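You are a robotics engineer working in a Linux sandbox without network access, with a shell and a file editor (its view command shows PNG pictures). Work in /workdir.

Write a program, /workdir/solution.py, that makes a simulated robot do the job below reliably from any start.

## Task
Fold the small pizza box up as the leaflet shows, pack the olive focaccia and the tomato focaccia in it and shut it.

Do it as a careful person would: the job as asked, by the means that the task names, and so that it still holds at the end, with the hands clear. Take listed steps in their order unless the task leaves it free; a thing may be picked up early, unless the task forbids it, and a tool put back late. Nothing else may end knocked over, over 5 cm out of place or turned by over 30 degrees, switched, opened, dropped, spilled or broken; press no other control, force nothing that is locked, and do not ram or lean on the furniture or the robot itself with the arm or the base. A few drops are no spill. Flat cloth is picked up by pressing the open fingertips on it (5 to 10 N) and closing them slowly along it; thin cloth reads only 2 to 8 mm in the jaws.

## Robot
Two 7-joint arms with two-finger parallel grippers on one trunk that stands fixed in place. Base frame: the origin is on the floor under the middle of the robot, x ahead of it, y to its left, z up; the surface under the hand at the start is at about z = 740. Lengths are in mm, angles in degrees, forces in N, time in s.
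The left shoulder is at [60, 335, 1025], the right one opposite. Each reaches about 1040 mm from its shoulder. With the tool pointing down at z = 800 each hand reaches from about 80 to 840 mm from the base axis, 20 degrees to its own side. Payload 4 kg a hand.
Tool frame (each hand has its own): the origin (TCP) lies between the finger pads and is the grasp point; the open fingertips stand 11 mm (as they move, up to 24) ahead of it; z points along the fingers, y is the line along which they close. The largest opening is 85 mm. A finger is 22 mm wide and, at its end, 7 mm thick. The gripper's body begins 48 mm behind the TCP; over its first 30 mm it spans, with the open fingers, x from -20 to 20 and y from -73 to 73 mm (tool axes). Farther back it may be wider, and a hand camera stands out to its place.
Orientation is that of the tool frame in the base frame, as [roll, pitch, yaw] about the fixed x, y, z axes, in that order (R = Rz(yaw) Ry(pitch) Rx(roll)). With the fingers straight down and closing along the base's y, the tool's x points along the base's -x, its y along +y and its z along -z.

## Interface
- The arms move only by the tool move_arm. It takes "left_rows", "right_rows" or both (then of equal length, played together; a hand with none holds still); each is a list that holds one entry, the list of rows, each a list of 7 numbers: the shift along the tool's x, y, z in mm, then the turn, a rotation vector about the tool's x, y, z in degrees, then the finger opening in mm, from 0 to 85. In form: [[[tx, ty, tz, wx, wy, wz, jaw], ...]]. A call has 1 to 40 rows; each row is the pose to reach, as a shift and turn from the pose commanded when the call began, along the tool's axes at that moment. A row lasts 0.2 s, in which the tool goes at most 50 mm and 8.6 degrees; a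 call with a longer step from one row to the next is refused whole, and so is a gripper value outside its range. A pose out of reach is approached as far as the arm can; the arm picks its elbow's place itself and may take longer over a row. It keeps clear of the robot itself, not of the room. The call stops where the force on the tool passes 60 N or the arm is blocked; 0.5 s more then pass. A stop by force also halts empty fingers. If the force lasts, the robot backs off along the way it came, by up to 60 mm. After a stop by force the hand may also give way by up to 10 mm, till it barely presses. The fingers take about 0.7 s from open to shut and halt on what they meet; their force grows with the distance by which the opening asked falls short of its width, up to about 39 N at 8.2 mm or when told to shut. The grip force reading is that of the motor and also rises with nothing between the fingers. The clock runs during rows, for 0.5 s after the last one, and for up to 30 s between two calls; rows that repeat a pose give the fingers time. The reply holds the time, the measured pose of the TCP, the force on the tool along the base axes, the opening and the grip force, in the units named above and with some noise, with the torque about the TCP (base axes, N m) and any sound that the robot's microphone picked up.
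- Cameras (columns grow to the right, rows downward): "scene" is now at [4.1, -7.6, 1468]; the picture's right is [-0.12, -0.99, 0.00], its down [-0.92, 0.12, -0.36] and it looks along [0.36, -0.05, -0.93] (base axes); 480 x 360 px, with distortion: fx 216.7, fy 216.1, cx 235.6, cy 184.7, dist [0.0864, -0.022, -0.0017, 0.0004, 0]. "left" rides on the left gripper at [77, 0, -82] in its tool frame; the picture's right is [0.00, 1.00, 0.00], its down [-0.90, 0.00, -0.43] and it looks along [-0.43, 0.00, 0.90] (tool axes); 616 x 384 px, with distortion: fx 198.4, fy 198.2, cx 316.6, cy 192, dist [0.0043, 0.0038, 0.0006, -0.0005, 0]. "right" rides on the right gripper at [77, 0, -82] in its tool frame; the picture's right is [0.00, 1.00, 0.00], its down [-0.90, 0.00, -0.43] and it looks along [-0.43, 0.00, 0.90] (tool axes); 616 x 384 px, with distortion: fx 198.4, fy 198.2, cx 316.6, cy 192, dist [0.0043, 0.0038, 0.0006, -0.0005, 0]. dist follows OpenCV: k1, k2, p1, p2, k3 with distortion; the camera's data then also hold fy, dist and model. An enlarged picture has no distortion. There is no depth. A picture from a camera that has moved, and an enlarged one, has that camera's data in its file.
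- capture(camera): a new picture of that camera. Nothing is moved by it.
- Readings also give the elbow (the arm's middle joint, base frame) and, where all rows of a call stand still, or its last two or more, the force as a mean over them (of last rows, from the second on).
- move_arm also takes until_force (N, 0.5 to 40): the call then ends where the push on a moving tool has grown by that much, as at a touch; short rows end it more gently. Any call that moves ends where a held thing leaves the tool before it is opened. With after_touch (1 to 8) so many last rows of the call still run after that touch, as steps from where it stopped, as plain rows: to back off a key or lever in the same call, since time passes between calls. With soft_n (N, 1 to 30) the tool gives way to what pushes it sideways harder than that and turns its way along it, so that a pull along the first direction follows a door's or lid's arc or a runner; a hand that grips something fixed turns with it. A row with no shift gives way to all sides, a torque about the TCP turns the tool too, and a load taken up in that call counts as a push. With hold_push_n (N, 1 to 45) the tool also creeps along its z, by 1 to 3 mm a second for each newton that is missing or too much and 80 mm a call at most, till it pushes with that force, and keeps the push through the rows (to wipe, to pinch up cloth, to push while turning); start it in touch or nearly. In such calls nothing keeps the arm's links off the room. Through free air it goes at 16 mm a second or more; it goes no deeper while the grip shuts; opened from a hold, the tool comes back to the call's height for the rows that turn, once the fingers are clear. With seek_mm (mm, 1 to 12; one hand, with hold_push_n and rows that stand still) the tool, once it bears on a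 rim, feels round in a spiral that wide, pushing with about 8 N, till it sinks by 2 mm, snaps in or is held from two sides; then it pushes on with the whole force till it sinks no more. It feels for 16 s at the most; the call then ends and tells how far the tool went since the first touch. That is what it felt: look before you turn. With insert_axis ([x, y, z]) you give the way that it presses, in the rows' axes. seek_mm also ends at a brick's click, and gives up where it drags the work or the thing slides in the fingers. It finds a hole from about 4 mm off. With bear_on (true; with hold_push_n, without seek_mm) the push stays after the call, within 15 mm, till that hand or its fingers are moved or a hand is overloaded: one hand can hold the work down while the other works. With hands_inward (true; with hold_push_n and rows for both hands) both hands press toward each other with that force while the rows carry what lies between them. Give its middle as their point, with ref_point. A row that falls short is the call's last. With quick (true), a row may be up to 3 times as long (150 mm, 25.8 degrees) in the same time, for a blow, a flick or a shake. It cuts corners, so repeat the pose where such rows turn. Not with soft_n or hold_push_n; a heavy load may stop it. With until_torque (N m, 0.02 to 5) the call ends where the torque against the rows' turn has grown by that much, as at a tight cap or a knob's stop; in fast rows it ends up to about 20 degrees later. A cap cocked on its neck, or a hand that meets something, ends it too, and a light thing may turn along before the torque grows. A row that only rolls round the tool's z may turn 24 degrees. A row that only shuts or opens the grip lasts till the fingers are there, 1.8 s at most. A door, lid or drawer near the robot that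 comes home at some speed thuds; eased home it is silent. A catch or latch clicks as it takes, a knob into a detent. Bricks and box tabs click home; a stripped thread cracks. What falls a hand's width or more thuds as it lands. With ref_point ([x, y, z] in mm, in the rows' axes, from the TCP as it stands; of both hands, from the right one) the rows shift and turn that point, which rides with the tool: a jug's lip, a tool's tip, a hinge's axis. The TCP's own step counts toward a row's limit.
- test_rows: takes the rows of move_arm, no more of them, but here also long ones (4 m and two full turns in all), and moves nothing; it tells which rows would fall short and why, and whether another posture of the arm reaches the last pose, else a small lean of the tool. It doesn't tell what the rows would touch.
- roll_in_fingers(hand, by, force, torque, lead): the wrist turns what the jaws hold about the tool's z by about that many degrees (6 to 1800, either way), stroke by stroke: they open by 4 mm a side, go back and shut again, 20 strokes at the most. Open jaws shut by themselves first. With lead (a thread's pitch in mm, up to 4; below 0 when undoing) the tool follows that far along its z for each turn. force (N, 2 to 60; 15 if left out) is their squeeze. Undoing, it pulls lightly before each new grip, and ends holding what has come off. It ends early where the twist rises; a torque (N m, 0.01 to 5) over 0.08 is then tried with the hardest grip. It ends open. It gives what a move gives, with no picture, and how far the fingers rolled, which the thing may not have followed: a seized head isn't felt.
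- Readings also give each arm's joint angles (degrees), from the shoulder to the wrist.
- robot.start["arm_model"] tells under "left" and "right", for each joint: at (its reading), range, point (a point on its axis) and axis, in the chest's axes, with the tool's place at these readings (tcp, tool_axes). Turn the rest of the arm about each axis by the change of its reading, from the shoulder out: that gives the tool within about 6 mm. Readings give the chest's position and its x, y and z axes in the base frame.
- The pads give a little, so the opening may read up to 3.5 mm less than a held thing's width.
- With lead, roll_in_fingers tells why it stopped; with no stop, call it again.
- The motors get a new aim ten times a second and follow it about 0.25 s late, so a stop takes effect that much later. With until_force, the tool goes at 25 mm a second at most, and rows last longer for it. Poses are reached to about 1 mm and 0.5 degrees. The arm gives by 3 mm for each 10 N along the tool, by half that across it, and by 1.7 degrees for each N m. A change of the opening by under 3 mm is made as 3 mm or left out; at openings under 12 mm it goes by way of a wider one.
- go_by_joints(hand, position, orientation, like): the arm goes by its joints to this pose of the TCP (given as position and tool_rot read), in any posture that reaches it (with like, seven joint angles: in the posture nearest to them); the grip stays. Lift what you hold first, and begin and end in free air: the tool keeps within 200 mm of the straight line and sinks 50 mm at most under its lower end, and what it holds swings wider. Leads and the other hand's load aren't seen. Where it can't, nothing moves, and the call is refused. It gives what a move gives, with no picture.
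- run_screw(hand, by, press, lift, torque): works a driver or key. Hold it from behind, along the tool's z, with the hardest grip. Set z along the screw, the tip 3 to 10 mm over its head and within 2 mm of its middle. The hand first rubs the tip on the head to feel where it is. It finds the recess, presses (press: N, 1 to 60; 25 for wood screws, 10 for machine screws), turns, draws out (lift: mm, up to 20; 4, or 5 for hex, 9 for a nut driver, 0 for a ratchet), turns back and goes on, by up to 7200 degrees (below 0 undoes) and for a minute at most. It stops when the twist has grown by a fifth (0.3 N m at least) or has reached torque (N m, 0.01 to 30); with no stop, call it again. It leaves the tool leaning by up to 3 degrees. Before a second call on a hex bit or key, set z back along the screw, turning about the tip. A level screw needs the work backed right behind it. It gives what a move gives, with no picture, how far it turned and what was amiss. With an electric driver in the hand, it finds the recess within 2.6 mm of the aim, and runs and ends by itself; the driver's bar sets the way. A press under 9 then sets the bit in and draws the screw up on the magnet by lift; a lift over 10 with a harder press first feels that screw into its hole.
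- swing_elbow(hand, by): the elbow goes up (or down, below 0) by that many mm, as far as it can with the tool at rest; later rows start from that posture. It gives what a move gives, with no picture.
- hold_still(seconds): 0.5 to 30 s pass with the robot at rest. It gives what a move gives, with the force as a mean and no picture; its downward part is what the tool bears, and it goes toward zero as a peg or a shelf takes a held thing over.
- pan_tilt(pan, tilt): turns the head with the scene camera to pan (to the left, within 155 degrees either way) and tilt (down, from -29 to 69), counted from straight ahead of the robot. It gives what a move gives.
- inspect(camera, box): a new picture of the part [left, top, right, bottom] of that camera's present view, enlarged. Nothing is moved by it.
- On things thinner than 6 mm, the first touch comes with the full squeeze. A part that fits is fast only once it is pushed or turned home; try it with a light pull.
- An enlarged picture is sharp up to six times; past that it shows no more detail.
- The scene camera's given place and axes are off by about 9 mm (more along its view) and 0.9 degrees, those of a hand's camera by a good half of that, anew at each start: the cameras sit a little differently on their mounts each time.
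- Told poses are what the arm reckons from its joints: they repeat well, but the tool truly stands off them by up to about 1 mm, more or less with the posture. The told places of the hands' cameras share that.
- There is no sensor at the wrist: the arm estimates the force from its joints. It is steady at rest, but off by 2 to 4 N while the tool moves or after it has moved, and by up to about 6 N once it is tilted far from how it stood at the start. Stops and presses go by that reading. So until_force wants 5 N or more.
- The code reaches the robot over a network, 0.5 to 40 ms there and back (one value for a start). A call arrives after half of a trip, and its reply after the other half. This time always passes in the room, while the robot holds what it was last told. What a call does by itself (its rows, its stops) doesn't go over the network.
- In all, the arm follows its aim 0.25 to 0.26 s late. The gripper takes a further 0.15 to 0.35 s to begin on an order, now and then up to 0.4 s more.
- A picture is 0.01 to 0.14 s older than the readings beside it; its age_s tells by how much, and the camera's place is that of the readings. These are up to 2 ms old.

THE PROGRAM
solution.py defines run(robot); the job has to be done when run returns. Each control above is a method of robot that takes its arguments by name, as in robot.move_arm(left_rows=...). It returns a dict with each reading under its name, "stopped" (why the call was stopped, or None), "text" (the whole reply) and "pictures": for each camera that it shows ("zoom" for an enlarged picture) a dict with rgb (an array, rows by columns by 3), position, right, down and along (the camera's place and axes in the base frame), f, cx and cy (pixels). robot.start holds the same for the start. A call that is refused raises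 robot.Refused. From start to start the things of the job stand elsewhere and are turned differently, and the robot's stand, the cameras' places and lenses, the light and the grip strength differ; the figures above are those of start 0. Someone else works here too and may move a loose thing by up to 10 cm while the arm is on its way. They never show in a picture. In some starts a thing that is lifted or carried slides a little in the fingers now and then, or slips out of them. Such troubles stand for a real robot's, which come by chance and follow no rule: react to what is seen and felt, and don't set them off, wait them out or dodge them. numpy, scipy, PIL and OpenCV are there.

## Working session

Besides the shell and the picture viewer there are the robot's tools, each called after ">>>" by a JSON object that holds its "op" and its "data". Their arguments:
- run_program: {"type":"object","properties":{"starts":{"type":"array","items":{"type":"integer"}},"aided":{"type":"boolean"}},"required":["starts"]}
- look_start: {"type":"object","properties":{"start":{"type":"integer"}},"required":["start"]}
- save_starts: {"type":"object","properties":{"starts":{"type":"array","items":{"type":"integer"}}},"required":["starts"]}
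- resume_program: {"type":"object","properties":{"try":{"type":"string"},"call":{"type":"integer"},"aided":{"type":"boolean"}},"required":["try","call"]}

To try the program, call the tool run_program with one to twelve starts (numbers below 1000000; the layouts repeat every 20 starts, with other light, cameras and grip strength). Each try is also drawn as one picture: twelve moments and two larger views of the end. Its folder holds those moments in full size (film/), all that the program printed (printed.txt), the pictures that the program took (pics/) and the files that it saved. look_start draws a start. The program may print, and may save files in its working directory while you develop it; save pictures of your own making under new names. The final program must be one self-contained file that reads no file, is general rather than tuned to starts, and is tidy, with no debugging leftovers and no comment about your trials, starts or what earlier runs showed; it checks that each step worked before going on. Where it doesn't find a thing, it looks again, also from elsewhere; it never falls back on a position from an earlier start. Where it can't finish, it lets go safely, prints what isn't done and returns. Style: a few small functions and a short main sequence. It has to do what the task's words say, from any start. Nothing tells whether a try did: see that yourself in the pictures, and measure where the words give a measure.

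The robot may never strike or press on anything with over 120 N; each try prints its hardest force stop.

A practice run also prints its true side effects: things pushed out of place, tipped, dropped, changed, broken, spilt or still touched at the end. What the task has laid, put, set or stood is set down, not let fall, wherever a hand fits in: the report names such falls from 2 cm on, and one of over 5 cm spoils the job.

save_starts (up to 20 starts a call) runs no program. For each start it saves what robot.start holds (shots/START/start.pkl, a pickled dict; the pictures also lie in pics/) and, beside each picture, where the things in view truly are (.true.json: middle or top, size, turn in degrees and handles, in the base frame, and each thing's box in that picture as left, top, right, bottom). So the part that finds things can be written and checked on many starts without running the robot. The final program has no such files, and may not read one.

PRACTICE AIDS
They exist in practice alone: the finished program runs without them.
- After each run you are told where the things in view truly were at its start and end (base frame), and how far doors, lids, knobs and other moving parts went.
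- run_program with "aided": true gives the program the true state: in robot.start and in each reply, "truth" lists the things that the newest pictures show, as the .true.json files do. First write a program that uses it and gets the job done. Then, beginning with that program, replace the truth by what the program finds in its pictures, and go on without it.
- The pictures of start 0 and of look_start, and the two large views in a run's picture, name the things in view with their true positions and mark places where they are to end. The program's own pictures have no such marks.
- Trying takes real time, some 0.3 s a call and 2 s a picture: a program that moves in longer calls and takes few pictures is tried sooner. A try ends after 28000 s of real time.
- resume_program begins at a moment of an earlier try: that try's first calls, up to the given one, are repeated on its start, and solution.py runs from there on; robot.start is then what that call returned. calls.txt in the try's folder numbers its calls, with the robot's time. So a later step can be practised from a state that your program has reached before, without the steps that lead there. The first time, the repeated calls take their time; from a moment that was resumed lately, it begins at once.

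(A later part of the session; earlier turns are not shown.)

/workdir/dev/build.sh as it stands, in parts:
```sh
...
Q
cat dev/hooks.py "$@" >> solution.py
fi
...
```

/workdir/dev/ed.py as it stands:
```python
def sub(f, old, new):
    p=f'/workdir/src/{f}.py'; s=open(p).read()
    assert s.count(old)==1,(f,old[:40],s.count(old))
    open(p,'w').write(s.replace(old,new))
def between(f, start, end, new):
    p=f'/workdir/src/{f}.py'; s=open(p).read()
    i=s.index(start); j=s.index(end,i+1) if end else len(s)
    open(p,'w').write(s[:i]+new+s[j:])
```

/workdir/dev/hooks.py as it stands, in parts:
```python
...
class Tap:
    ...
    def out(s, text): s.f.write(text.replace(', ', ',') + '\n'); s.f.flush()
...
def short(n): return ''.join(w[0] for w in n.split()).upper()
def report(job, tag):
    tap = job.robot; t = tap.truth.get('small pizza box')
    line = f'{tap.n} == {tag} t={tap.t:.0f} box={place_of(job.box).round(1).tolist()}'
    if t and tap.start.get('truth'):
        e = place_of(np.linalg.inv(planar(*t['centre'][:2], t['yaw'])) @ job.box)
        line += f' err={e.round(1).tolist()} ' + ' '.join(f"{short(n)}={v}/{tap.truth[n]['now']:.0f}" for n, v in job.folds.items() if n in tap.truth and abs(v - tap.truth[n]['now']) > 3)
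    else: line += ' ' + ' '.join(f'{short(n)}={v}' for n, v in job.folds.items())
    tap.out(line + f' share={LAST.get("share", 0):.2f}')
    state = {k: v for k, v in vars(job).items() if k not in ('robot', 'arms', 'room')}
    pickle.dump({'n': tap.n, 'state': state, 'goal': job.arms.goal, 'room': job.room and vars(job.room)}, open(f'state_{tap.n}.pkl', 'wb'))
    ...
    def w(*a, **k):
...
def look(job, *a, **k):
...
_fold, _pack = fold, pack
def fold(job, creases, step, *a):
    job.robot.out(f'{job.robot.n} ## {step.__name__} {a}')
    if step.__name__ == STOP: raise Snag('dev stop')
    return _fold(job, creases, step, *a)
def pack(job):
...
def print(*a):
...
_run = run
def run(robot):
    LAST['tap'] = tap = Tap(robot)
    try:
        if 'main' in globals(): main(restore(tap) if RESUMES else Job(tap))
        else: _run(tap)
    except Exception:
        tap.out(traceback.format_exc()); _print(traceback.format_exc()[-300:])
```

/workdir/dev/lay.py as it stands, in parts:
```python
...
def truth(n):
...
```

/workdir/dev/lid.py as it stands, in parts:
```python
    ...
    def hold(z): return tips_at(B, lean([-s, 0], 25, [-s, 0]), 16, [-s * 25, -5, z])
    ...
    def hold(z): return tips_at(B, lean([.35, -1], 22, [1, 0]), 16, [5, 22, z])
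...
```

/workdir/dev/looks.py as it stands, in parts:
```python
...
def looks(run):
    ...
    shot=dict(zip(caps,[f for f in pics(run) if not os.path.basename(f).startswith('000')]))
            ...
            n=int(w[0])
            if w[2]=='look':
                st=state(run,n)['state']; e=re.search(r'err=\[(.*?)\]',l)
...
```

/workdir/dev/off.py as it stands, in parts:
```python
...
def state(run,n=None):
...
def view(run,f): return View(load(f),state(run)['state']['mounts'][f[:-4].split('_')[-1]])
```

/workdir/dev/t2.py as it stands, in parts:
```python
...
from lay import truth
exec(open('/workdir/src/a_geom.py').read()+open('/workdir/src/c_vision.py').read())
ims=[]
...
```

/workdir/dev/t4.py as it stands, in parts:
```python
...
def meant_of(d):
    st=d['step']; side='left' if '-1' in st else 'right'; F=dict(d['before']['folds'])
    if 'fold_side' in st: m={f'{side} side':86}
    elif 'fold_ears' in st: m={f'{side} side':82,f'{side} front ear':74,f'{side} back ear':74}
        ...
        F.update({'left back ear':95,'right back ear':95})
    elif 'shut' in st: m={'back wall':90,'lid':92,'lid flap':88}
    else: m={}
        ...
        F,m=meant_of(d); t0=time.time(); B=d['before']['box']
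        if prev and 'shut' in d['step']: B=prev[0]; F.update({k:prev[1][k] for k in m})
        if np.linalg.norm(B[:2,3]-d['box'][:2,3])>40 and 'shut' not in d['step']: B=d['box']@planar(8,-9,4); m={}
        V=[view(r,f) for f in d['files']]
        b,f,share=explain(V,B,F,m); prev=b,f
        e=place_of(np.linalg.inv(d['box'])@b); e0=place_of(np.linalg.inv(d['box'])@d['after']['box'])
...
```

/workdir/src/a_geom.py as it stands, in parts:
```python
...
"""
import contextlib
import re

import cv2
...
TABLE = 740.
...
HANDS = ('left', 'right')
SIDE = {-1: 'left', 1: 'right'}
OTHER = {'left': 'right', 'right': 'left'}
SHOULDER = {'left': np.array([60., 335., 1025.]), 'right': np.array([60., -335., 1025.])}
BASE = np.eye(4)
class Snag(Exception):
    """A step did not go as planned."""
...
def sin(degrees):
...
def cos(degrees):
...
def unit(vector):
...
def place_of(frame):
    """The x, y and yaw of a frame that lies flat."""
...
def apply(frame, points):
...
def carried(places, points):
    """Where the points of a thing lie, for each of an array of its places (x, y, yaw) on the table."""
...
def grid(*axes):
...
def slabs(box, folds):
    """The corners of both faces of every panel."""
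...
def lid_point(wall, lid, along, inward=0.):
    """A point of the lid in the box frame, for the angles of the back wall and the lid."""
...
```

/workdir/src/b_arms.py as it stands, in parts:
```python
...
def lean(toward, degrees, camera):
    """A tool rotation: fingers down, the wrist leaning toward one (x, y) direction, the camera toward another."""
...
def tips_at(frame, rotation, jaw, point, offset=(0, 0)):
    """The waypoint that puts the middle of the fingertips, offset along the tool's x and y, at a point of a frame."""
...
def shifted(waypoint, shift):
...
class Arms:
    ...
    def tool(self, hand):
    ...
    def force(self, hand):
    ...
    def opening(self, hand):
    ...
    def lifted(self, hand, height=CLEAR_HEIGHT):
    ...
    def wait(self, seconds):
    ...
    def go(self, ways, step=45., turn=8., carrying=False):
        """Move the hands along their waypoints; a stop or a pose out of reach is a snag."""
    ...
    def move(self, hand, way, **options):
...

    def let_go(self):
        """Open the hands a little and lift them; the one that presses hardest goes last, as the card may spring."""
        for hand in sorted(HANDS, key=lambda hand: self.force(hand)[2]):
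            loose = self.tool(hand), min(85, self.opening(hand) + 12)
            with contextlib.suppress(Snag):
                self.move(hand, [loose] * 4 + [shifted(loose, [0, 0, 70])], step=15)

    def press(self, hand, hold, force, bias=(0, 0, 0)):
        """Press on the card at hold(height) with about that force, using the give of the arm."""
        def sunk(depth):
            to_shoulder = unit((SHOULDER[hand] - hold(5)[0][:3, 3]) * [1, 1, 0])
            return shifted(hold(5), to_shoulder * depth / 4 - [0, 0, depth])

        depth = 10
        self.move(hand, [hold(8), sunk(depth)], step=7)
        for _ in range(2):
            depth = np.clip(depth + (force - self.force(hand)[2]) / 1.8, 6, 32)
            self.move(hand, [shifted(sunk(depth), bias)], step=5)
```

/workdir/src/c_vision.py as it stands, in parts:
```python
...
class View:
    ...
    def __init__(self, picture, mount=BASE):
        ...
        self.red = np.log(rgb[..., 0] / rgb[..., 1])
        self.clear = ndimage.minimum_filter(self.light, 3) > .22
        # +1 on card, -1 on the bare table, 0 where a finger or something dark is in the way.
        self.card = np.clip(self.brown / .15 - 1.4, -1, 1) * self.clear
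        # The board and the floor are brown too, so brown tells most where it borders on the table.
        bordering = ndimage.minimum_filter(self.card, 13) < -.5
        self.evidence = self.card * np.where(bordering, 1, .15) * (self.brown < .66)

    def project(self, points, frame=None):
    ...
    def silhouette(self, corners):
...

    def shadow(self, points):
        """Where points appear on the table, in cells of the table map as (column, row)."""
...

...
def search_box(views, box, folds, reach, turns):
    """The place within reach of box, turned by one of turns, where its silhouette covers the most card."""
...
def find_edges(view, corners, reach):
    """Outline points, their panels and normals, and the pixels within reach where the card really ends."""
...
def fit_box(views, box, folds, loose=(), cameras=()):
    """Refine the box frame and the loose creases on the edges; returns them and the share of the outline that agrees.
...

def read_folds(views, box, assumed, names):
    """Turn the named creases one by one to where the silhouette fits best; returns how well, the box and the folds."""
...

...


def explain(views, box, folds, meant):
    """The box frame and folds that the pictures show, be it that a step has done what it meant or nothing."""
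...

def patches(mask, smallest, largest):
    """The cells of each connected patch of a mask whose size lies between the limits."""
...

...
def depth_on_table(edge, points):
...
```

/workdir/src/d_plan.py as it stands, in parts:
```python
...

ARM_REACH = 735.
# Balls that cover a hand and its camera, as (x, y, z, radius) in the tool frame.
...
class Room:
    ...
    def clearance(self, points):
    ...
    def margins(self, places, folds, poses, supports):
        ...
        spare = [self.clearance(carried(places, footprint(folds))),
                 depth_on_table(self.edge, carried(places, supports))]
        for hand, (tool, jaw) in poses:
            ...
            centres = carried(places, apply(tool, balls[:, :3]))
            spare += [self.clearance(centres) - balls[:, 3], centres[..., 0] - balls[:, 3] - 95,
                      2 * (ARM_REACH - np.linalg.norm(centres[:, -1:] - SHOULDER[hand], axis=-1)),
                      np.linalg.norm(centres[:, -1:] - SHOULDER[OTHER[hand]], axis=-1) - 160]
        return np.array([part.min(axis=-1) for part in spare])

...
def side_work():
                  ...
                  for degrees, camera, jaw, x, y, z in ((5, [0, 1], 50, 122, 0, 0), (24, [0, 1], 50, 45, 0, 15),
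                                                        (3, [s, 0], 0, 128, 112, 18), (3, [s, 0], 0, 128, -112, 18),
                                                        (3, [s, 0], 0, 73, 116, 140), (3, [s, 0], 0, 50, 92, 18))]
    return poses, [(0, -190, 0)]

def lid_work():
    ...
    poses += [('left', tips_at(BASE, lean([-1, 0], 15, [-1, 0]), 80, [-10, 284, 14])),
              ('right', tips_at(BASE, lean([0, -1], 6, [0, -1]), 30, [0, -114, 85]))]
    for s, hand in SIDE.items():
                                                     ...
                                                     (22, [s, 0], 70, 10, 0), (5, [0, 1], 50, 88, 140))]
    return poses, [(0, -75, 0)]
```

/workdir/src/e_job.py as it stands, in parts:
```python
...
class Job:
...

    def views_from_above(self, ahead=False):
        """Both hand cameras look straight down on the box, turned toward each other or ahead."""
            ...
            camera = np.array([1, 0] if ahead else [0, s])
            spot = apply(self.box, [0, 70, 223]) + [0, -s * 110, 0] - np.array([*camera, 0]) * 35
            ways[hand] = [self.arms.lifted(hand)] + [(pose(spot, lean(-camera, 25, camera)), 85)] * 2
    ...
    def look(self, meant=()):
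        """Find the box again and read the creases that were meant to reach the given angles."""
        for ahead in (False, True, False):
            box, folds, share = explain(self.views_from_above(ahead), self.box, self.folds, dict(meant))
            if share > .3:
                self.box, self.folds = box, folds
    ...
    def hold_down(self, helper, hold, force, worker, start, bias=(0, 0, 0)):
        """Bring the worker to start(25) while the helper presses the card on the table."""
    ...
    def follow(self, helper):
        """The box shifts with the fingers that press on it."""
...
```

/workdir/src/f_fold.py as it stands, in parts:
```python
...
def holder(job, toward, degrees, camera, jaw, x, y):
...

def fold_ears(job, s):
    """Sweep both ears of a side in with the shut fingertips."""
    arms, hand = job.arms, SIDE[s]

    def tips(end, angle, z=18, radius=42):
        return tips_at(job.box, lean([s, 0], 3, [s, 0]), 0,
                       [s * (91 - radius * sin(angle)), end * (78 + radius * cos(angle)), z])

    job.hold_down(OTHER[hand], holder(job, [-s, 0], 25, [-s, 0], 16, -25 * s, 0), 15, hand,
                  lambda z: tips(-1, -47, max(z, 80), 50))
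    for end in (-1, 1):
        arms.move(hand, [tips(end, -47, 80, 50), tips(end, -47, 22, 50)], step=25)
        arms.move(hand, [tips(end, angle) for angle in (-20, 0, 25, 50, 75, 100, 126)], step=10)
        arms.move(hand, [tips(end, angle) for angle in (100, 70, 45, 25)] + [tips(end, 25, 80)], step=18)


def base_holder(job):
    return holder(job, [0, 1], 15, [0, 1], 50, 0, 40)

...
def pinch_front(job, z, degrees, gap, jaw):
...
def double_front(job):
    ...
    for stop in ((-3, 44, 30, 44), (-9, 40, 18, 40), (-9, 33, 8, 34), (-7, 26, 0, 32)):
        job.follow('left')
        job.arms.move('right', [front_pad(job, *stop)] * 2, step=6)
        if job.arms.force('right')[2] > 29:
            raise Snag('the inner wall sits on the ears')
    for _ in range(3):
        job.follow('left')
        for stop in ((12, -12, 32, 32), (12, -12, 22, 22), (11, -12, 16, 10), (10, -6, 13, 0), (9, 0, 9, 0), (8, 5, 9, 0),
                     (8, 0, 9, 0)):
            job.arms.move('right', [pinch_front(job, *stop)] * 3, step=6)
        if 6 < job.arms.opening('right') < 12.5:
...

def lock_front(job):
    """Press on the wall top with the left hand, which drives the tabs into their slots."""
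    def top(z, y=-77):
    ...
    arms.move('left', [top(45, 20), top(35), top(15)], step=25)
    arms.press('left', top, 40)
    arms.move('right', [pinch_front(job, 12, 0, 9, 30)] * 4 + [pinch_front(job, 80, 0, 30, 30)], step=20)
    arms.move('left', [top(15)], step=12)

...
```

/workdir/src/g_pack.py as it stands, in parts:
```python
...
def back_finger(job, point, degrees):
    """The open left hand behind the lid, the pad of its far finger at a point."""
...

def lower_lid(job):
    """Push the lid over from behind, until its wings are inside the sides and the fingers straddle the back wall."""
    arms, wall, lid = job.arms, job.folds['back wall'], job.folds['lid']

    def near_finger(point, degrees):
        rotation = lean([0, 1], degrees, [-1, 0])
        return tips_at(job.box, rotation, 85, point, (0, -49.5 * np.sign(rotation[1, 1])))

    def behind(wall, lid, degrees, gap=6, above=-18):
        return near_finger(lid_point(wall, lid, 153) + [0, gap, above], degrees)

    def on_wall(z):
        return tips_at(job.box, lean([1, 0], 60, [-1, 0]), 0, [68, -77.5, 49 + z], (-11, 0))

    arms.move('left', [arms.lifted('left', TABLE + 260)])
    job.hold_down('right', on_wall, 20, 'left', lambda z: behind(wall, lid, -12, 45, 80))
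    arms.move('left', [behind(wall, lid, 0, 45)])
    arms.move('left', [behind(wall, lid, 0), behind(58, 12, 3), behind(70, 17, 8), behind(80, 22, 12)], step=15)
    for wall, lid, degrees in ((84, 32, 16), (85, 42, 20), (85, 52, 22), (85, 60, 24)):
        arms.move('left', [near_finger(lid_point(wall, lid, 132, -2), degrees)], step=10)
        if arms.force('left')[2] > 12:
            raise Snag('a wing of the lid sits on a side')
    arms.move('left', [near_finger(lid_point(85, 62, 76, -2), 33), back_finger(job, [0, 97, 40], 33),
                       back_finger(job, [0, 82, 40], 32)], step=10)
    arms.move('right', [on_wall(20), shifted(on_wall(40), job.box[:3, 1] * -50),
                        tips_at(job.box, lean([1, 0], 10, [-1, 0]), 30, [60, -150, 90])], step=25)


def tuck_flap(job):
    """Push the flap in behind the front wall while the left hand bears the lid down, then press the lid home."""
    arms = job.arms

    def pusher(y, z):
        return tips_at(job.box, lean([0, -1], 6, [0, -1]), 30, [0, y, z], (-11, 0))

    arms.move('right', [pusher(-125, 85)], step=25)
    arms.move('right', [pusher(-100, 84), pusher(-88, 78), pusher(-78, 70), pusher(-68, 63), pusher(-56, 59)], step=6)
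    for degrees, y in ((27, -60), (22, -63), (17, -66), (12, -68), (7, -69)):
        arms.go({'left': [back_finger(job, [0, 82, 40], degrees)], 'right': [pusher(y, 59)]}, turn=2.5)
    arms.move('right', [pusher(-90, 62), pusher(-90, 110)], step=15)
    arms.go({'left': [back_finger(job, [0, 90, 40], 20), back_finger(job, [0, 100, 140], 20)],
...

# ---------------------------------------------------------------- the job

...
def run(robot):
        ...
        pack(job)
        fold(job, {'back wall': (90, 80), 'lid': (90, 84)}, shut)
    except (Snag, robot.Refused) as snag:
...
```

View /tmp/m.png

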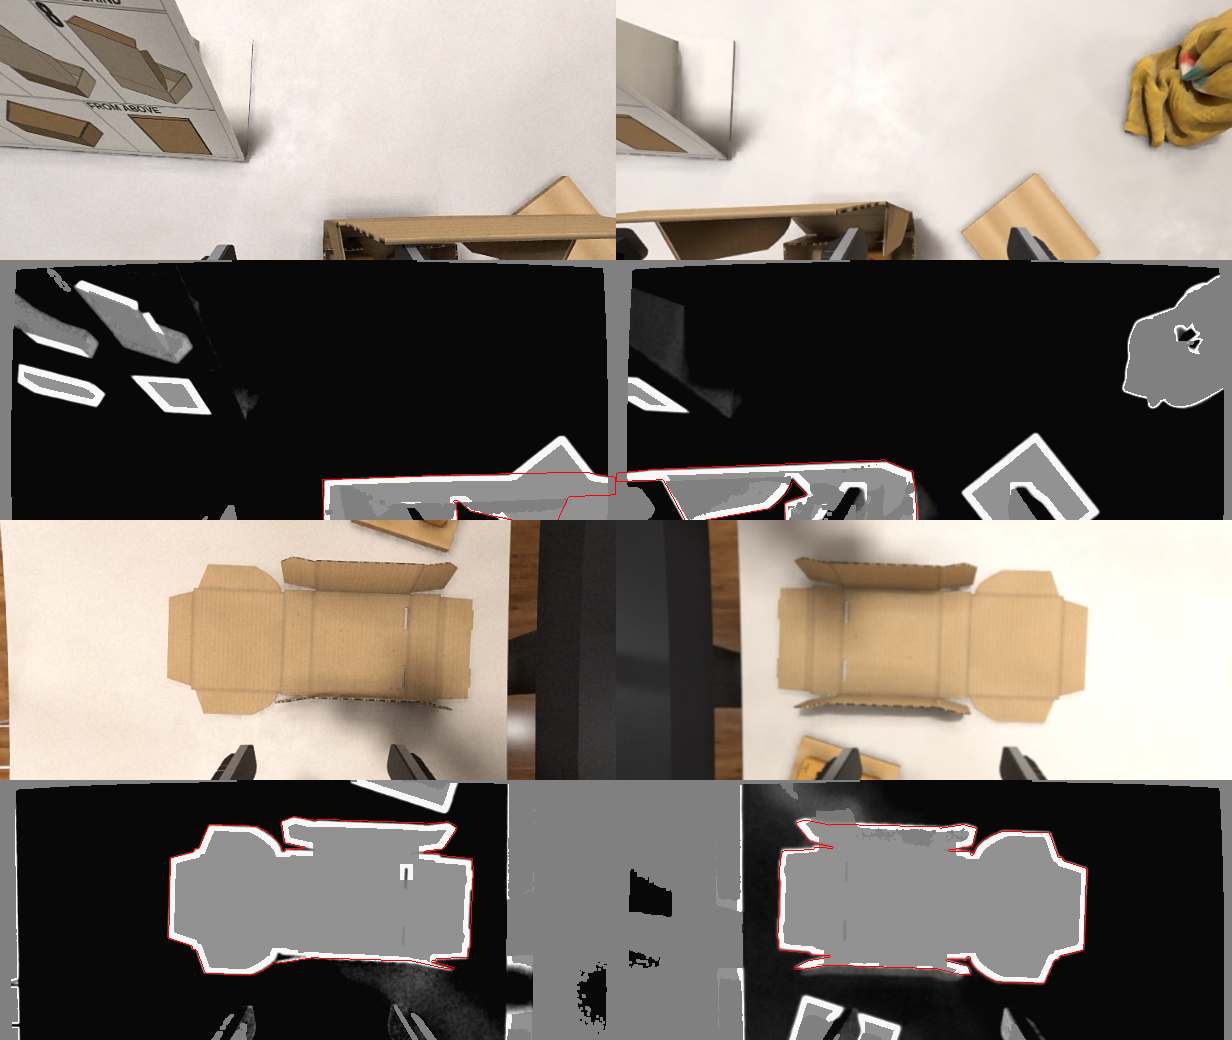

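```bash
cd /workdir && cat > /tmp/a.py <<'E'
exec(open('/workdir/dev/off.py').read()); exec(open('/workdir/dev/looks.py').read())
r='047_start15'; d=[d for d in looks(r) if d['n']==64][0]
V=[view(r,f) for f in d['files']]
print(d['folds'], d['before']['folds'], place_of(np.linalg.inv(d['box'])@d['before']['box']))
for F in ({'left side':84,'right side':70},d['folds']):
  for loose in ([],['left side','right side']):
    b,f,s=fit_box(V,d['box'],F,loose); print(place_of(np.linalg.inv(d['box'])@b),{k:round(f[k]) for k in loose},s)
b,f,s=explain(V,d['before']['box'],d['before']['folds'],{'right side':86}); print(place_of(np.linalg.inv(d['box'])@b),f,s)
row=[]
for v,fn in zip(V,d['files']):
    im=cv2.resize(cv2.imread(fn),None,fx=3,fy=3,interpolation=cv2.INTER_CUBIC)
    P,_,N,px=find_edges(v,slabs(b,f),3)
    for p,q in zip(v.project(P),px): cv2.circle(im,tuple(np.int32(p*3+1)),1,(255,0,0)); cv2.circle(im,tuple(np.int32(q*3+1)),1,(0,0,255))
    row.append(im[80:700,450:1500])
cv2.imwrite('/tmp/m.png',np.vstack(row))
E
python3 /tmp/a.py
```

```text
{'left side': 84, 'left back ear': -11, 'left front ear': -11, 'right side': 70, 'right back ear': -13, 'right front ear': -12} {'left side': 84} [-2.4  1.1 -0.3]
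[-2.1  0.9 -0.3] {} 0.77734375
[-4.2  0.9 -0.8] {'left side': 87, 'right side': 65} 0.7530864197530864
[-1.9  0.9 -0.3] {} 0.9058380414312618
[-2.5  0.9 -0.4] {'left side': 85, 'right side': 68} 0.9259259259259259
[-4.3  0.9 -0.8] {'left side': np.float64(86.88589621724978), 'right side': np.float64(65.39218277362768)} 0.7695035460992907
```

View /tmp/m.png

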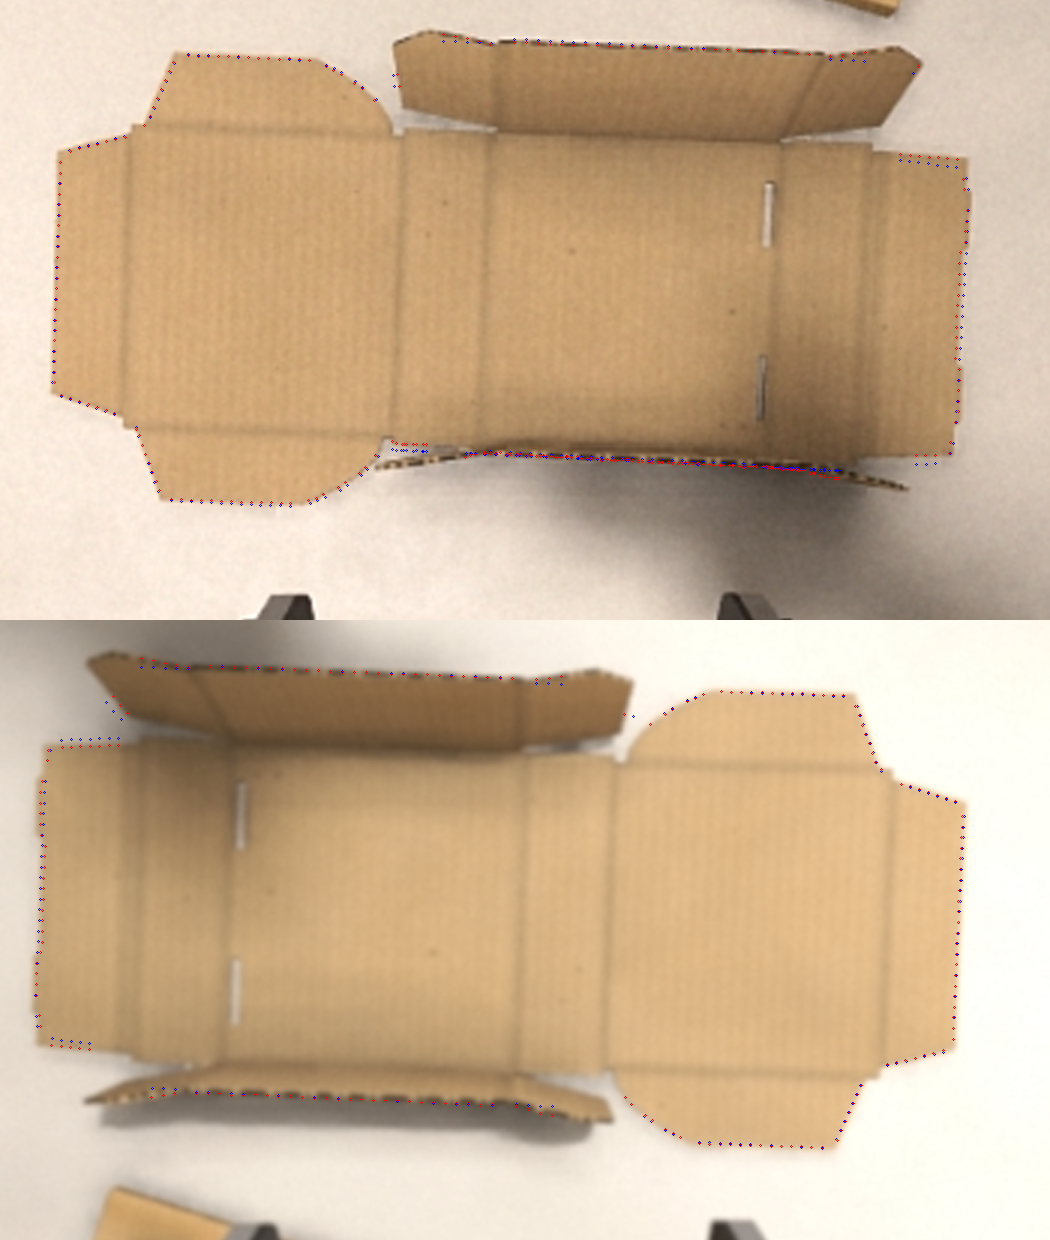

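```bash
cd /workdir && python3 - <<'E'
exec(open('dev/ed.py').read())
sub('c_vision','''        # The board and the floor are brown too, so brown tells most where it borders on the table.
        bordering = ndimage.minimum_filter(self.card, 13) < -.5
        self.evidence = self.card * np.where(bordering, 1, .15) * (self.brown < .66)
''','')
sub('c_vision','''        self.clear = ndimage.minimum_filter(self.light, 3) > .22
''','''        self.clear = ndimage.minimum_filter(self.light, 3) > np.where(self.brown > .4, .12, .22)
''')
sub('c_vision','''    def shadow(self, points):''','''    def evidence(self, edge):
        """How each pixel speaks for the box: the board and the floor are brown too, so brown beside white counts most."""
        table = self.silhouette([apply(edge, grid([8, 900], [-700, 700], [0]))])
        return self.card * table * np.where(ndimage.minimum_filter(self.card, 13) < -.5, 1, .15)

    def shadow(self, points):''')
between('c_vision','def read_folds','def patches','''def read_folds(evidence, box, assumed, names):
    """Turn the named creases to where the silhouette fits best; returns how well, the box and the folds."""
    def score(folds):
        corners = slabs(box, folds)
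        return (sum(np.sum(image * view.silhouette(corners)) for view, image in evidence.items())
                - sum(abs(folds[name] - assumed[name]) for name in names))

    folds = assumed
    for group in [names[:2], *([name] for name in names)]:
        choices = itertools.product(range(0, 120, 10) if len(group) == 2 else range(-40, 125, 5), repeat=len(group))
        folds = max([folds] + [{**folds, **dict(zip(group, angles))} for angles in choices], key=score)
    return score(folds), box, folds


def explain(views, edge, box, folds, meant):
    """The box frame and the folds that the pictures show, be it that a step has done what it meant or nothing."""
    evidence = {view: view.evidence(edge) for view in views}
    guesses = [read_folds(evidence, place, assumed, list(meant))
               for assumed in ({**folds, **meant}, {**dict.fromkeys(meant, 0), **folds})
               for place in (box, search_box(views, box, assumed, 130, range(-24, 25, 6)))]
    _, box, folds = max(guesses, key=lambda guess: guess[0])
    return fit_box(views, box, folds, [name for name, angle in folds.items() if name in meant or angle != 90])


''')
sub('a_geom','import contextlib\n','import contextlib\nimport itertools\n')
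sub('e_job','''    def views_from_above(self, ahead=False):''','''    def views_from_above(self, ahead=False, middle=70):''')
sub('e_job','''apply(self.box, [0, 70, 223])''','''apply(self.box, [0, middle, 223])''')
sub('e_job','''        for ahead in (False, True, False):
            box, folds, share = explain(self.views_from_above(ahead), self.box, self.folds, dict(meant))
''','''        for middle in (70, 0, 120):
            views = self.views_from_above(middle=middle)
            box, folds, share = explain(views, self.room.edge, self.box, self.folds, dict(meant))
''')
s=open('dev/t4.py').read()
s=s.replace("m={f'{side} side':86}","m={f'{side} side':86,f'{side} front ear':-20,f'{side} back ear':-20}").replace("explain(V,B,F,m)","explain(V,state(r,d['n'])['room']['edge'],B,F,m)")
s=s.replace("        if prev and 'shut' in d['step']: B=prev[0]; F.update({k:prev[1][k] for k in m})\n","        if prev: F={**F,**{k:v for k,v in prev[1].items() if F.get(k) not in (90,95) or k in ('back wall','lid')}}\n        if prev and 'shut' in d['step']: B=prev[0]\n")
open('dev/t4.py','w').write(s)
s=open('dev/looks.py').read()
s=s.replace("if w[2]=='look':","if w[2]=='look' and n-1 in shot:")
open('dev/looks.py','w').write(s)
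E
cat > dev/t4.sh <<'E'
cd /workdir
(python3 dev/t4.py 047_start15 047_start6 047_start0 047_start7 > /tmp/o1 2>&1 & python3 dev/t4.py 047_start13 047_start9 047_start16 045_start3 045_start7 > /tmp/o2 2>&1; wait); cat /tmp/o1 /tmp/o2 | python3 -c "
import sys,re,numpy as np
E=[]
for l in sys.stdin:
    m=re.search(r'(-?[\d.]+),(-?[\d.]+),(-?[\d.]+) \(y.*?\) ([\d.]+)',l)
    if not m: print(l.rstrip()); continue
    e=np.array(m.groups(),float); E.append(e)
    big=any(abs(int(a)-int(b))>6 for a,b in re.findall(r'=(-?\d+)/(-?\d+)',l))
    if abs(e[:2]).max()>2.2 or e[3]<.55 or big: print(l.rstrip())
print(np.sqrt(np.mean(np.array(E)**2,0)))"
E
time bash dev/t4.sh
```

```text
start15
 64 fold_side -3.2,0.9,-0.6 (y1) 0.92 RS=67/70 1s
 336 shut () -1.6,0.9,-0.1 (y-5) 0.54  2s
 347 shut () -1.0,-0.1,0.0 (y1) 0.53  2s
 369 shut () -0.5,1.0,-0.1 (y-12) 0.53  2s
 380 shut () -0.2,0.1,0.0 (y-6) 0.52  2s
start6
 64 fold_side -0.1,0.6,0.4 (y1) 0.92 LBE=2/-15 2s
 133 curl_fron 0.3,0.9,0.5 (y1) 0.88 IW=83/10 1s
 235 fold_flap 0.0,-1.0,0.1 (y-1) 0.98 LF=49/56 1s
 346 shut () -0.6,-1.8,-0.1 (y-2) 0.98 LF=46/85 2s
 377 shut () -0.3,4.7,-0.1 (y-1) 0.91 LF=91/83 BW=110/88 L=70/95 2s
 439 shut () 0.3,4.6,0.3 (y-1) 0.87 LF=91/83 BW=112/88 L=68/95 2s
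start0
 158 fold_fron 0.7,-1.9,0.1 (y1) 0.80 WT=90/36 FW=31/51 2s
 259 fold_flap 0.5,-1.5,-0.5 (y-2) 0.99 LF=46/56 1s
 297 raise_bac 0.6,-1.4,-0.4 (y-2) 0.90 BW=34/40 L=11/6 LF=39/46 2s
 361 shut () 0.4,-1.1,0.2 (y-1) 0.65 LF=85/23 BW=56/46 L=14/33 2s
 388 shut () -0.1,27.0,-0.2 (y28) 0.54 LF=88/10 BW=81/48 L=93/34 2s
start7
 50 fold_side 0.1,0.9,-0.0 (y1) 0.96 LBE=4/-14 2s
 70 fold_side 0.4,1.1,0.2 (y1) 0.90 LBE=5/-14 2s
 122 curl_fron 0.1,1.6,0.3 (y2) 1.00 IW=86/79 1s
start13
 96 fold_side 0.2,-0.3,0.3 (y-0) 0.89 RBE=4/-15 1s
 113 fold_ears 0.5,0.3,0.3 (y0) 0.93 LFE=66/73 LBE=79/73 RBE=5/-15 1s
 361 shut () -0.5,-1.6,-0.2 (y164) 0.55 BW=45/37 L=15/28 LF=24/7 2s
start9
start16
 60 fold_side -0.9,-1.3,0.4 (y-1) 0.89 LBE=3/-11 2s
 132 curl_fron -1.1,-1.2,-0.2 (y-1) 0.97 IW=85/8 1s
 172 fold_fron -1.1,-0.7,-0.3 (y-1) 0.93 IW=90/36 WT=90/74 FW=44/49 2s
 376 shut () -0.7,-2.1,0.3 (y-1) 0.62 LF=84/44 BW=43/47 L=38/34 2s
start3
 144 curl_fron 0.3,0.3,0.7 (y0) 0.94 IW=74/5 1s
 228 fold_flap 1.1,-2.2,0.4 (y-2) 0.98 LF=48/58 1s
 327 shut () 1.3,-2.6,0.6 (y1) 0.98 LF=45/85 2s
start7
 99 curl_fron -0.0,1.3,0.6 (y1) 0.98 IW=85/10 1s
 127 fold_fron -1.2,0.5,-0.6 (y-0) 0.94 IW=90/41 WT=90/70 FW=35/47 2s
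 312 shut () 0.7,5.7,0.1 (y3) 0.95 LF=89/85 BW=113/88 L=68/95 2s
[0.76252592 2.4472015  0.32709013 0.89297223]
real	1m33.123s
user	2m50.742s
sys	0m8.630s
```

```bash
cd /workdir && python3 - <<'E'
exec(open('dev/ed.py').read())
between('c_vision','def read_folds','def explain','''def read_folds(evidence, box, assumed, meant):
    """Turn the creases, up to the angles meant, till the silhouette fits best; returns how well, the box and the folds."""
    def score(folds):
        corners = slabs(box, folds)
        return (sum(np.sum(image * view.silhouette(corners)) for view, image in evidence.items())
                - sum(abs(folds[name] - assumed[name]) for name in meant))

    folds = assumed
    for group in [list(meant)[:2], *([name] for name in meant)]:
        choices = itertools.product(*(np.arange(meant[name] + 5, -40, -5 * len(group)) for name in group))
        folds = max([folds] + [{**folds, **dict(zip(group, angles))} for angles in choices], key=score)
    return score(folds), box, folds


''')
sub('c_vision','read_folds(evidence, place, assumed, list(meant))','read_folds(evidence, place, assumed, meant)')
s=open('dev/t4.py').read()
s=s.replace("'back wall':90,'lid':92","'back wall':87,'lid':94")
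open('dev/t4.py','w').write(s)
E
bash dev/t4.sh | grep -v "BE=[0-9]/-"
```

```text
start15
 64 fold_side -3.3,0.9,-0.6 (y1) 0.93 RS=67/70 RFE=-15/-12 1s
 336 shut () -1.7,1.6,-0.1 (y-5) 0.51 LF=4/-3 BW=49/45 L=25/32 2s
 347 shut () -1.0,-0.1,0.0 (y1) 0.53  2s
 369 shut () -0.5,0.6,-0.1 (y-12) 0.52  2s
 380 shut () -0.2,0.1,0.0 (y-6) 0.52  2s
start6
 133 curl_fron 0.3,0.9,0.5 (y1) 0.88 IW=83/10 1s
 235 fold_flap 0.0,-1.0,0.1 (y-1) 0.98 LF=49/56 1s
start0
 158 fold_fron 0.7,-1.9,0.1 (y1) 0.80 WT=90/36 FW=31/51 2s
 259 fold_flap 0.5,-1.5,-0.5 (y-2) 0.99 LF=46/56 1s
 297 raise_bac 0.6,-1.4,-0.4 (y-2) 0.90 BW=34/40 L=11/6 LF=39/46 1s
 361 shut () 0.4,-1.1,0.2 (y-1) 0.65 LF=88/23 BW=56/46 L=14/33 2s
 388 shut () 0.0,31.7,-0.2 (y28) 0.46 LF=88/10 BW=71/48 L=103/34 2s
start7
 122 curl_fron 0.1,1.6,0.3 (y2) 1.00 IW=86/79 1s
start13
 361 shut () -0.4,9.6,-0.1 (y164) 0.51 LF=32/7 BW=61/37 L=-2/28 2s
start9
start16
 132 curl_fron -1.1,-1.2,-0.2 (y-1) 0.97 IW=85/8 1s
 172 fold_fron -1.1,-0.7,-0.3 (y-1) 0.93 IW=90/36 WT=90/74 FW=44/49 2s
 312 raise_bac -0.5,-1.4,0.3 (y-2) 0.85 BW=34/40 L=7/0 LF=42/48 1s
 376 shut () -0.3,-2.6,-0.0 (y-1) 0.57 LF=30/44 BW=-9/47 L=89/34 2s
start3
 144 curl_fron 0.3,0.3,0.7 (y0) 0.94 IW=74/5 1s
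 228 fold_flap 1.1,-2.2,0.4 (y-2) 0.98 LF=48/58 1s
 327 shut () 1.4,-2.6,0.6 (y1) 0.92 LF=88/85 L=91/95 2s
start7
 99 curl_fron -0.0,1.3,0.6 (y1) 0.98 IW=85/10 1s
 127 fold_fron -1.2,0.5,-0.6 (y-0) 0.94 IW=90/41 WT=90/70 FW=35/47 2s
[0.76536471 2.78795819 0.32644489 0.89256906]
```

```bash
cd /workdir && python3 - <<'E'
exec(open('dev/ed.py').read())
between('b_arms','    def let_go(self):',None,'''    def let_go(self):
        """Open the hands a little and draw them back; the one that presses hardest goes last, as the card may spring."""
        for hand in sorted(HANDS, key=lambda hand: self.force(hand)[2]):
            loose = self.tool(hand), min(85, self.opening(hand) + 12)
            with contextlib.suppress(Snag):
                self.move(hand, [loose] * 4 + [shifted(loose, -70 * loose[0][:3, 2])], step=15)

    def press(self, hand, hold, force, bias=(0, 0, 0)):
        """Press on the card at hold(height) with about that force, using the give of the arm."""
        def sunk(depth):
            to_shoulder = unit((SHOULDER[hand] - hold(5)[0][:3, 3]) * [1, 1, 0])
            return shifted(hold(5), to_shoulder * depth / 4 - [0, 0, depth])

        depth, stiffness = 10, 2.6
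        self.move(hand, [hold(8), sunk(depth)], step=7)
        for _ in range(2):
            felt, before = self.force(hand)[2], depth
            depth = np.clip(depth + (force - felt) / stiffness, 6, 32)
            self.move(hand, [shifted(sunk(depth), bias)], step=5)
            if depth > before + 2:
                stiffness = np.clip((self.force(hand)[2] - felt) / (depth - before), 1.6, 4)
''')
sub('d_plan','''                 depth_on_table(self.edge, carried(places, supports))]''','''                 4 * depth_on_table(self.edge, carried(places, supports))]''')
sub('d_plan','''            spare += [self.clearance(centres) - balls[:, 3], centres[..., 0] - balls[:, 3] - 95,
                      2 * (ARM_REACH - np.linalg.norm(centres[:, -1:] - SHOULDER[hand], axis=-1)),
                      np.linalg.norm(centres[:, -1:] - SHOULDER[OTHER[hand]], axis=-1) - 160]
''','''            own, other = (np.linalg.norm(centres[:, -1:] - point, axis=-1)
                          for point in (SHOULDER[hand], SHOULDER[OTHER[hand]] + [70, 0, 60]))
            spare += [self.clearance(centres) - balls[:, 3], centres[..., 0] - balls[:, 3] - 95,
                      2 * np.minimum(own - WRIST_REACH[0], WRIST_REACH[1] - own), other - 135]
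''')
sub('d_plan','ARM_REACH = 735.','WRIST_REACH = (232., 735.)')
sub('d_plan','(3, [s, 0], 0, 128, 112, 18), (3, [s, 0], 0, 128, -112, 18)','(3, [s, 0], 0, 132, 108, 18), (3, [s, 0], 0, 132, -108, 18)')
sub('d_plan','return poses, [(0, -190, 0)]','return poses, [(0, -200, 0)]')
sub('d_plan','return poses, [(0, -75, 0)]','return poses, [(0, -86, 0)]')
sub('d_plan','''              ('right', tips_at(BASE, lean([0, -1], 6, [0, -1]), 30, [0, -114, 85]))]''','''              ('left', tips_at(BASE, lean([0, 1], 0, [-1, 0]), 85, [0, 310, 130])),
              ('right', tips_at(BASE, lean([4, 1], 60, [-4, -1]), 0, [68, -124, 70])),
              ('right', tips_at(BASE, lean([3, -1], 19, [0, -1]), 0, [20, -136, 85]))]''')
between('f_fold','def fold_ears','def base_holder','''def fold_ears(job, s):
    """Sweep both ears of a side in with the shut fingertips."""
    arms, hand = job.arms, SIDE[s]

    def tips(end, angle, z=18, radius=42):
        return tips_at(job.box, lean([s, 0], 3, [s, 0]), 0,
                       [s * (91 - radius * sin(angle)), end * (78 + radius * cos(angle)), z])

    outside = min(job.folds[f'{hand} front ear'], job.folds[f'{hand} back ear'], -20) - 27
    job.hold_down(OTHER[hand], holder(job, [-s, 0], 25, [-s, 0], 16, -25 * s, 0), 15, hand,
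                  lambda z: tips(-1, outside, max(z, 80), 50))
    for end in (-1, 1):
        arms.move(hand, [tips(end, outside, 80, 50), tips(end, outside, 22, 50)], step=25)
        arms.move(hand, [tips(end, angle) for angle in (-20, 0, 25, 50, 75, 100, 126)], step=10)
        arms.move(hand, [tips(end, angle) for angle in (100, 70, 45, 25)] + [tips(end, 25, 80)], step=18)


''')
between('f_fold','    for _ in range(3):\n        job.follow','def lock_front','''    job.follow('left')
    for stop in ((12, -12, 32, 32), (14, -12, 22, 22), (14, -12, 16, 10), (11, -6, 13, 0), (9, 0, 9, 0), (8, 5, 9, 0),
                 (8, 0, 9, 0)):
        job.arms.move('right', [pinch_front(job, *stop)] * 3, step=6)
    if not 6 < job.arms.opening('right') < 12.5:
        raise Snag('the inner wall does not close on the ears')


''')
sub('f_fold',"arms.press('left', top, 40)","arms.press('left', top, 46)")
sub('f_fold',"""    arms.move('left', [top(15)], step=12)""","""    arms.wait(2)
    arms.move('left', [top(15)], step=12)""")
between('g_pack','def lower_lid','# ---------------------------------------------------------------- the job','''def lower_lid(job):
    """Push the lid over from behind, until its wings are inside the sides and the fingers straddle the back wall."""
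    arms, first = job.arms, min(job.folds['back wall'] + job.folds['lid'] - 8, 50)

    def near_finger(point, degrees):
        rotation = lean([0, 1], degrees, [-1, 0])
        return tips_at(job.box, rotation, 85, point, (0, -49.5 * np.sign(rotation[1, 1])))

    def behind(wall, lid, degrees, gap=6, above=-18):
        return near_finger(lid_point(wall, lid, 153) + [0, gap, above], degrees)

    def on_wall(z, y=-79):
        return tips_at(job.box, lean([4, 1], 60, [-4, -1]), 0, [68, y, 49 + z], (-11, 0))

    arms.move('left', [arms.lifted('left', TABLE + 260)])
    job.hold_down('right', on_wall, 20, 'left', lambda z: behind(first, 8, -12, 45, 80))
    arms.move('left', [behind(first, 8, 0, 45)])
    arms.move('left', [behind(first, 8, 0), behind(58, 12, 3), behind(70, 17, 8), behind(80, 22, 12)], step=15)
    for wall, lid, degrees in ((84, 32, 16), (85, 42, 20), (85, 52, 22), (85, 60, 24)):
        arms.move('left', [near_finger(lid_point(wall, lid, 132, -2), degrees)], step=10)
        if arms.force('left')[2] > 12:
            raise Snag('a wing of the lid sits on a side')
    arms.move('left', [near_finger(lid_point(85, 62, 76, -2), 33), back_finger(job, [0, 97, 40], 33),
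                       back_finger(job, [0, 82, 40], 32)], step=10)
    arms.move('right', [on_wall(14), on_wall(18, -124), tips_at(job.box, lean([4, 1], 20, [-4, -1]), 0, [60, -145, 90])],
              step=25)


def tuck_flap(job):
    """Push the flap in behind the front wall while the left hand bears the lid down, then press the lid home."""
    arms = job.arms

    def pusher(y, z):
        return tips_at(job.box, lean([3, -1], 19, [0, -1]), 0, [20, y, z], (-11, 0))

    arms.move('right', [pusher(-125, 85)], step=25)
    arms.move('right', [pusher(-100, 84), pusher(-88, 78), pusher(-78, 70), pusher(-68, 64), pusher(-56, 61)], step=6)
    for degrees, y in ((27, -60), (22, -63), (17, -66), (12, -68), (7, -69)):
        arms.go({'left': [back_finger(job, [0, 82, 40], degrees)], 'right': [pusher(y, 61)]}, turn=2.5)
    arms.move('right', [pusher(-90, 64), pusher(-90, 110)], step=15)
    arms.go({'left': [back_finger(job, [0, 90, 40], 20), back_finger(job, [0, 100, 140], 20)],
             'right': [pusher(-35, 110), pusher(-35, 70)]}, step=20)
    arms.move('right', [pusher(-35, 44)], step=5)
    arms.move('right', [pusher(-35, 120)], step=10)


def shut(job):
    lower_lid(job)
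    tuck_flap(job)


''')
between('g_pack','def fold(job, creases','def run(robot)','''def fold(job, step, arguments, usual, least):
    """Repeat a step until its creases, which it brings to about the usual angles, are seen at the least ones."""
    for _ in range(4):
        try:
            step(job, *arguments)
        except Snag as snag:
            print(f'{step.__name__}: {snag}')
            job.arms.let_go()
        job.look(usual)
        if all(job.folds[name] >= angle for name, angle in zip(usual, least)):
            return
    raise Snag(f'{step.__name__} did not take')


def fold_tray(job):
    for s, side in SIDE.items():
        fold(job, fold_side, [s], {f'{side} side': 86, f'{side} front ear': -18, f'{side} back ear': -18}, [77])
    for s, side in SIDE.items():
        fold(job, fold_ears, [s], {f'{side} front ear': 74, f'{side} back ear': 74, f'{side} side': 82}, [50, 50])
    fold(job, curl_front, [], {'inner wall': 86}, [62])
    fold(job, fold_front, [], {'front wall': 90}, [78])
    job.folds.update(dict.fromkeys(('front wall', 'left side', 'right side'), 90))


def fold_lid(job):
    for s, side in SIDE.items():
        fold(job, fold_wing, [s], {f'{side} lid wing': 100}, [92])
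    fold(job, fold_flap, [], {'lid flap': 56}, [36])
    fold(job, raise_back, [], {'back wall': 42, 'lid': 8, 'lid flap': 44}, [22])


''')
sub('g_pack',"fold(job, {'back wall': (90, 80), 'lid': (90, 84)}, shut)","fold(job, shut, [], {'back wall': 87, 'lid': 94, 'lid flap': 86}, [78, 84])")
s=open('dev/hooks.py').read()
s=s.replace('''def fold(job, creases, step, *a):
    job.robot.out(f'{job.robot.n} ## {step.__name__} {a}')''','''def fold(job, step, a, *rest):
    job.robot.out(f'{job.robot.n} ## {step.__name__} {a}')''').replace("return _fold(job, creases, step, *a)","return _fold(job, step, a, *rest)")
s=s.replace("f\"{short(n)}={v}/{tap.truth[n]['now']:.0f}\"","f\"{short(n)}={v:.0f}/{tap.truth[n]['now']:.0f}\"").replace("f'{short(n)}={v}' for n, v in job.folds.items())","f'{short(n)}={v:.0f}' for n, v in job.folds.items())")
open('dev/hooks.py','w').write(s)
E
python3 dev/t3.py
```

```text
0 [ 488.  165. -106.]->[436 136 -82] 28#18 strokes 1 40 tray [396 136 -90] 28#26 2s
1 [505. 125. -94.]->[524  64 -78] 5#18 strokes 1 34 tray [412  56 -78] 10#1 1s
2 [379. 156. -54.]->[428 152 -90] 32#1 strokes 2 30 tray [396 152 -90] 37#8 1s
3 [375. 198.  -9.]->[436 192 -90] 33#0 strokes 7 10 tray [396 152 -90] 27#26 2s
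4 [426. 148.  -4.]->[500 120 -94] 24#0 strokes 4 22 tray [396 136 -90] 30#8 2s
5 [478. 104. -86.]->[484 152 -90] 26#18 strokes 1 30 tray [388 128 -90] 30#26 1s
6 [ 436.  308. -108.]->[ 516  216 -102] 7#0 strokes 2 6 tray [372 224 -90] 28#0 1s
7 [410. 213. -69.]->[452 224 -90] 27#34 strokes 2 -1 tray [404 192 -90] 24#56 2s
8 [519. 169. -92.]->[492 168 -90] 31#34 strokes 1 52 tray [404 168 -90] 29#8 2s
9 [506. 232. -94.]->[ 524  176 -102] -8#42 strokes 1 0 tray [ 412  264 -102] 13#42 1s
10 [ 488.  189. -127.]->[492 128 -90] 32#0 strokes 1 32 tray [388 104 -90] 28#8 2s
11 [509. 209. -79.]->[484 168 -90] 32#18 strokes 1 25 tray [404 168 -90] 29#8 1s
12 [ 529.  177. -107.]->[532 128 -90] 28#52 strokes 1 74 tray [412 120 -82] 26#8 2s
13 [439. 176.  20.]->[540  72 -94] 27#0 strokes 5 24 tray [388 104 -90] 28#8 2s
14 [ 485.  204. -117.]->[484 176 -90] 30#0 strokes 1 30 tray [396 136 -90] 30#8 2s
15 [ 504.   73. -122.]->[500  24 -94] 25#18 strokes 1 35 tray [372  64 -90] 24#1 2s
16 [490. 310. -87.]->[460 272 -98] 2#52 strokes 1 -0 tray [372 280 -98] 19#0 2s
17 [546. 177. -91.]->[484 176 -90] 32#18 strokes 1 47 tray [396 160 -90] 30#26 2s
18 [ 393.  232. -137.]->[436 208 -90] 28#0 strokes 2 28 tray [404 168 -90] 29#8 2s
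19 [536. 211. -89.]->[500 160 -90] 28#18 strokes 1 42 tray [404 168 -90] 29#8 2s
```

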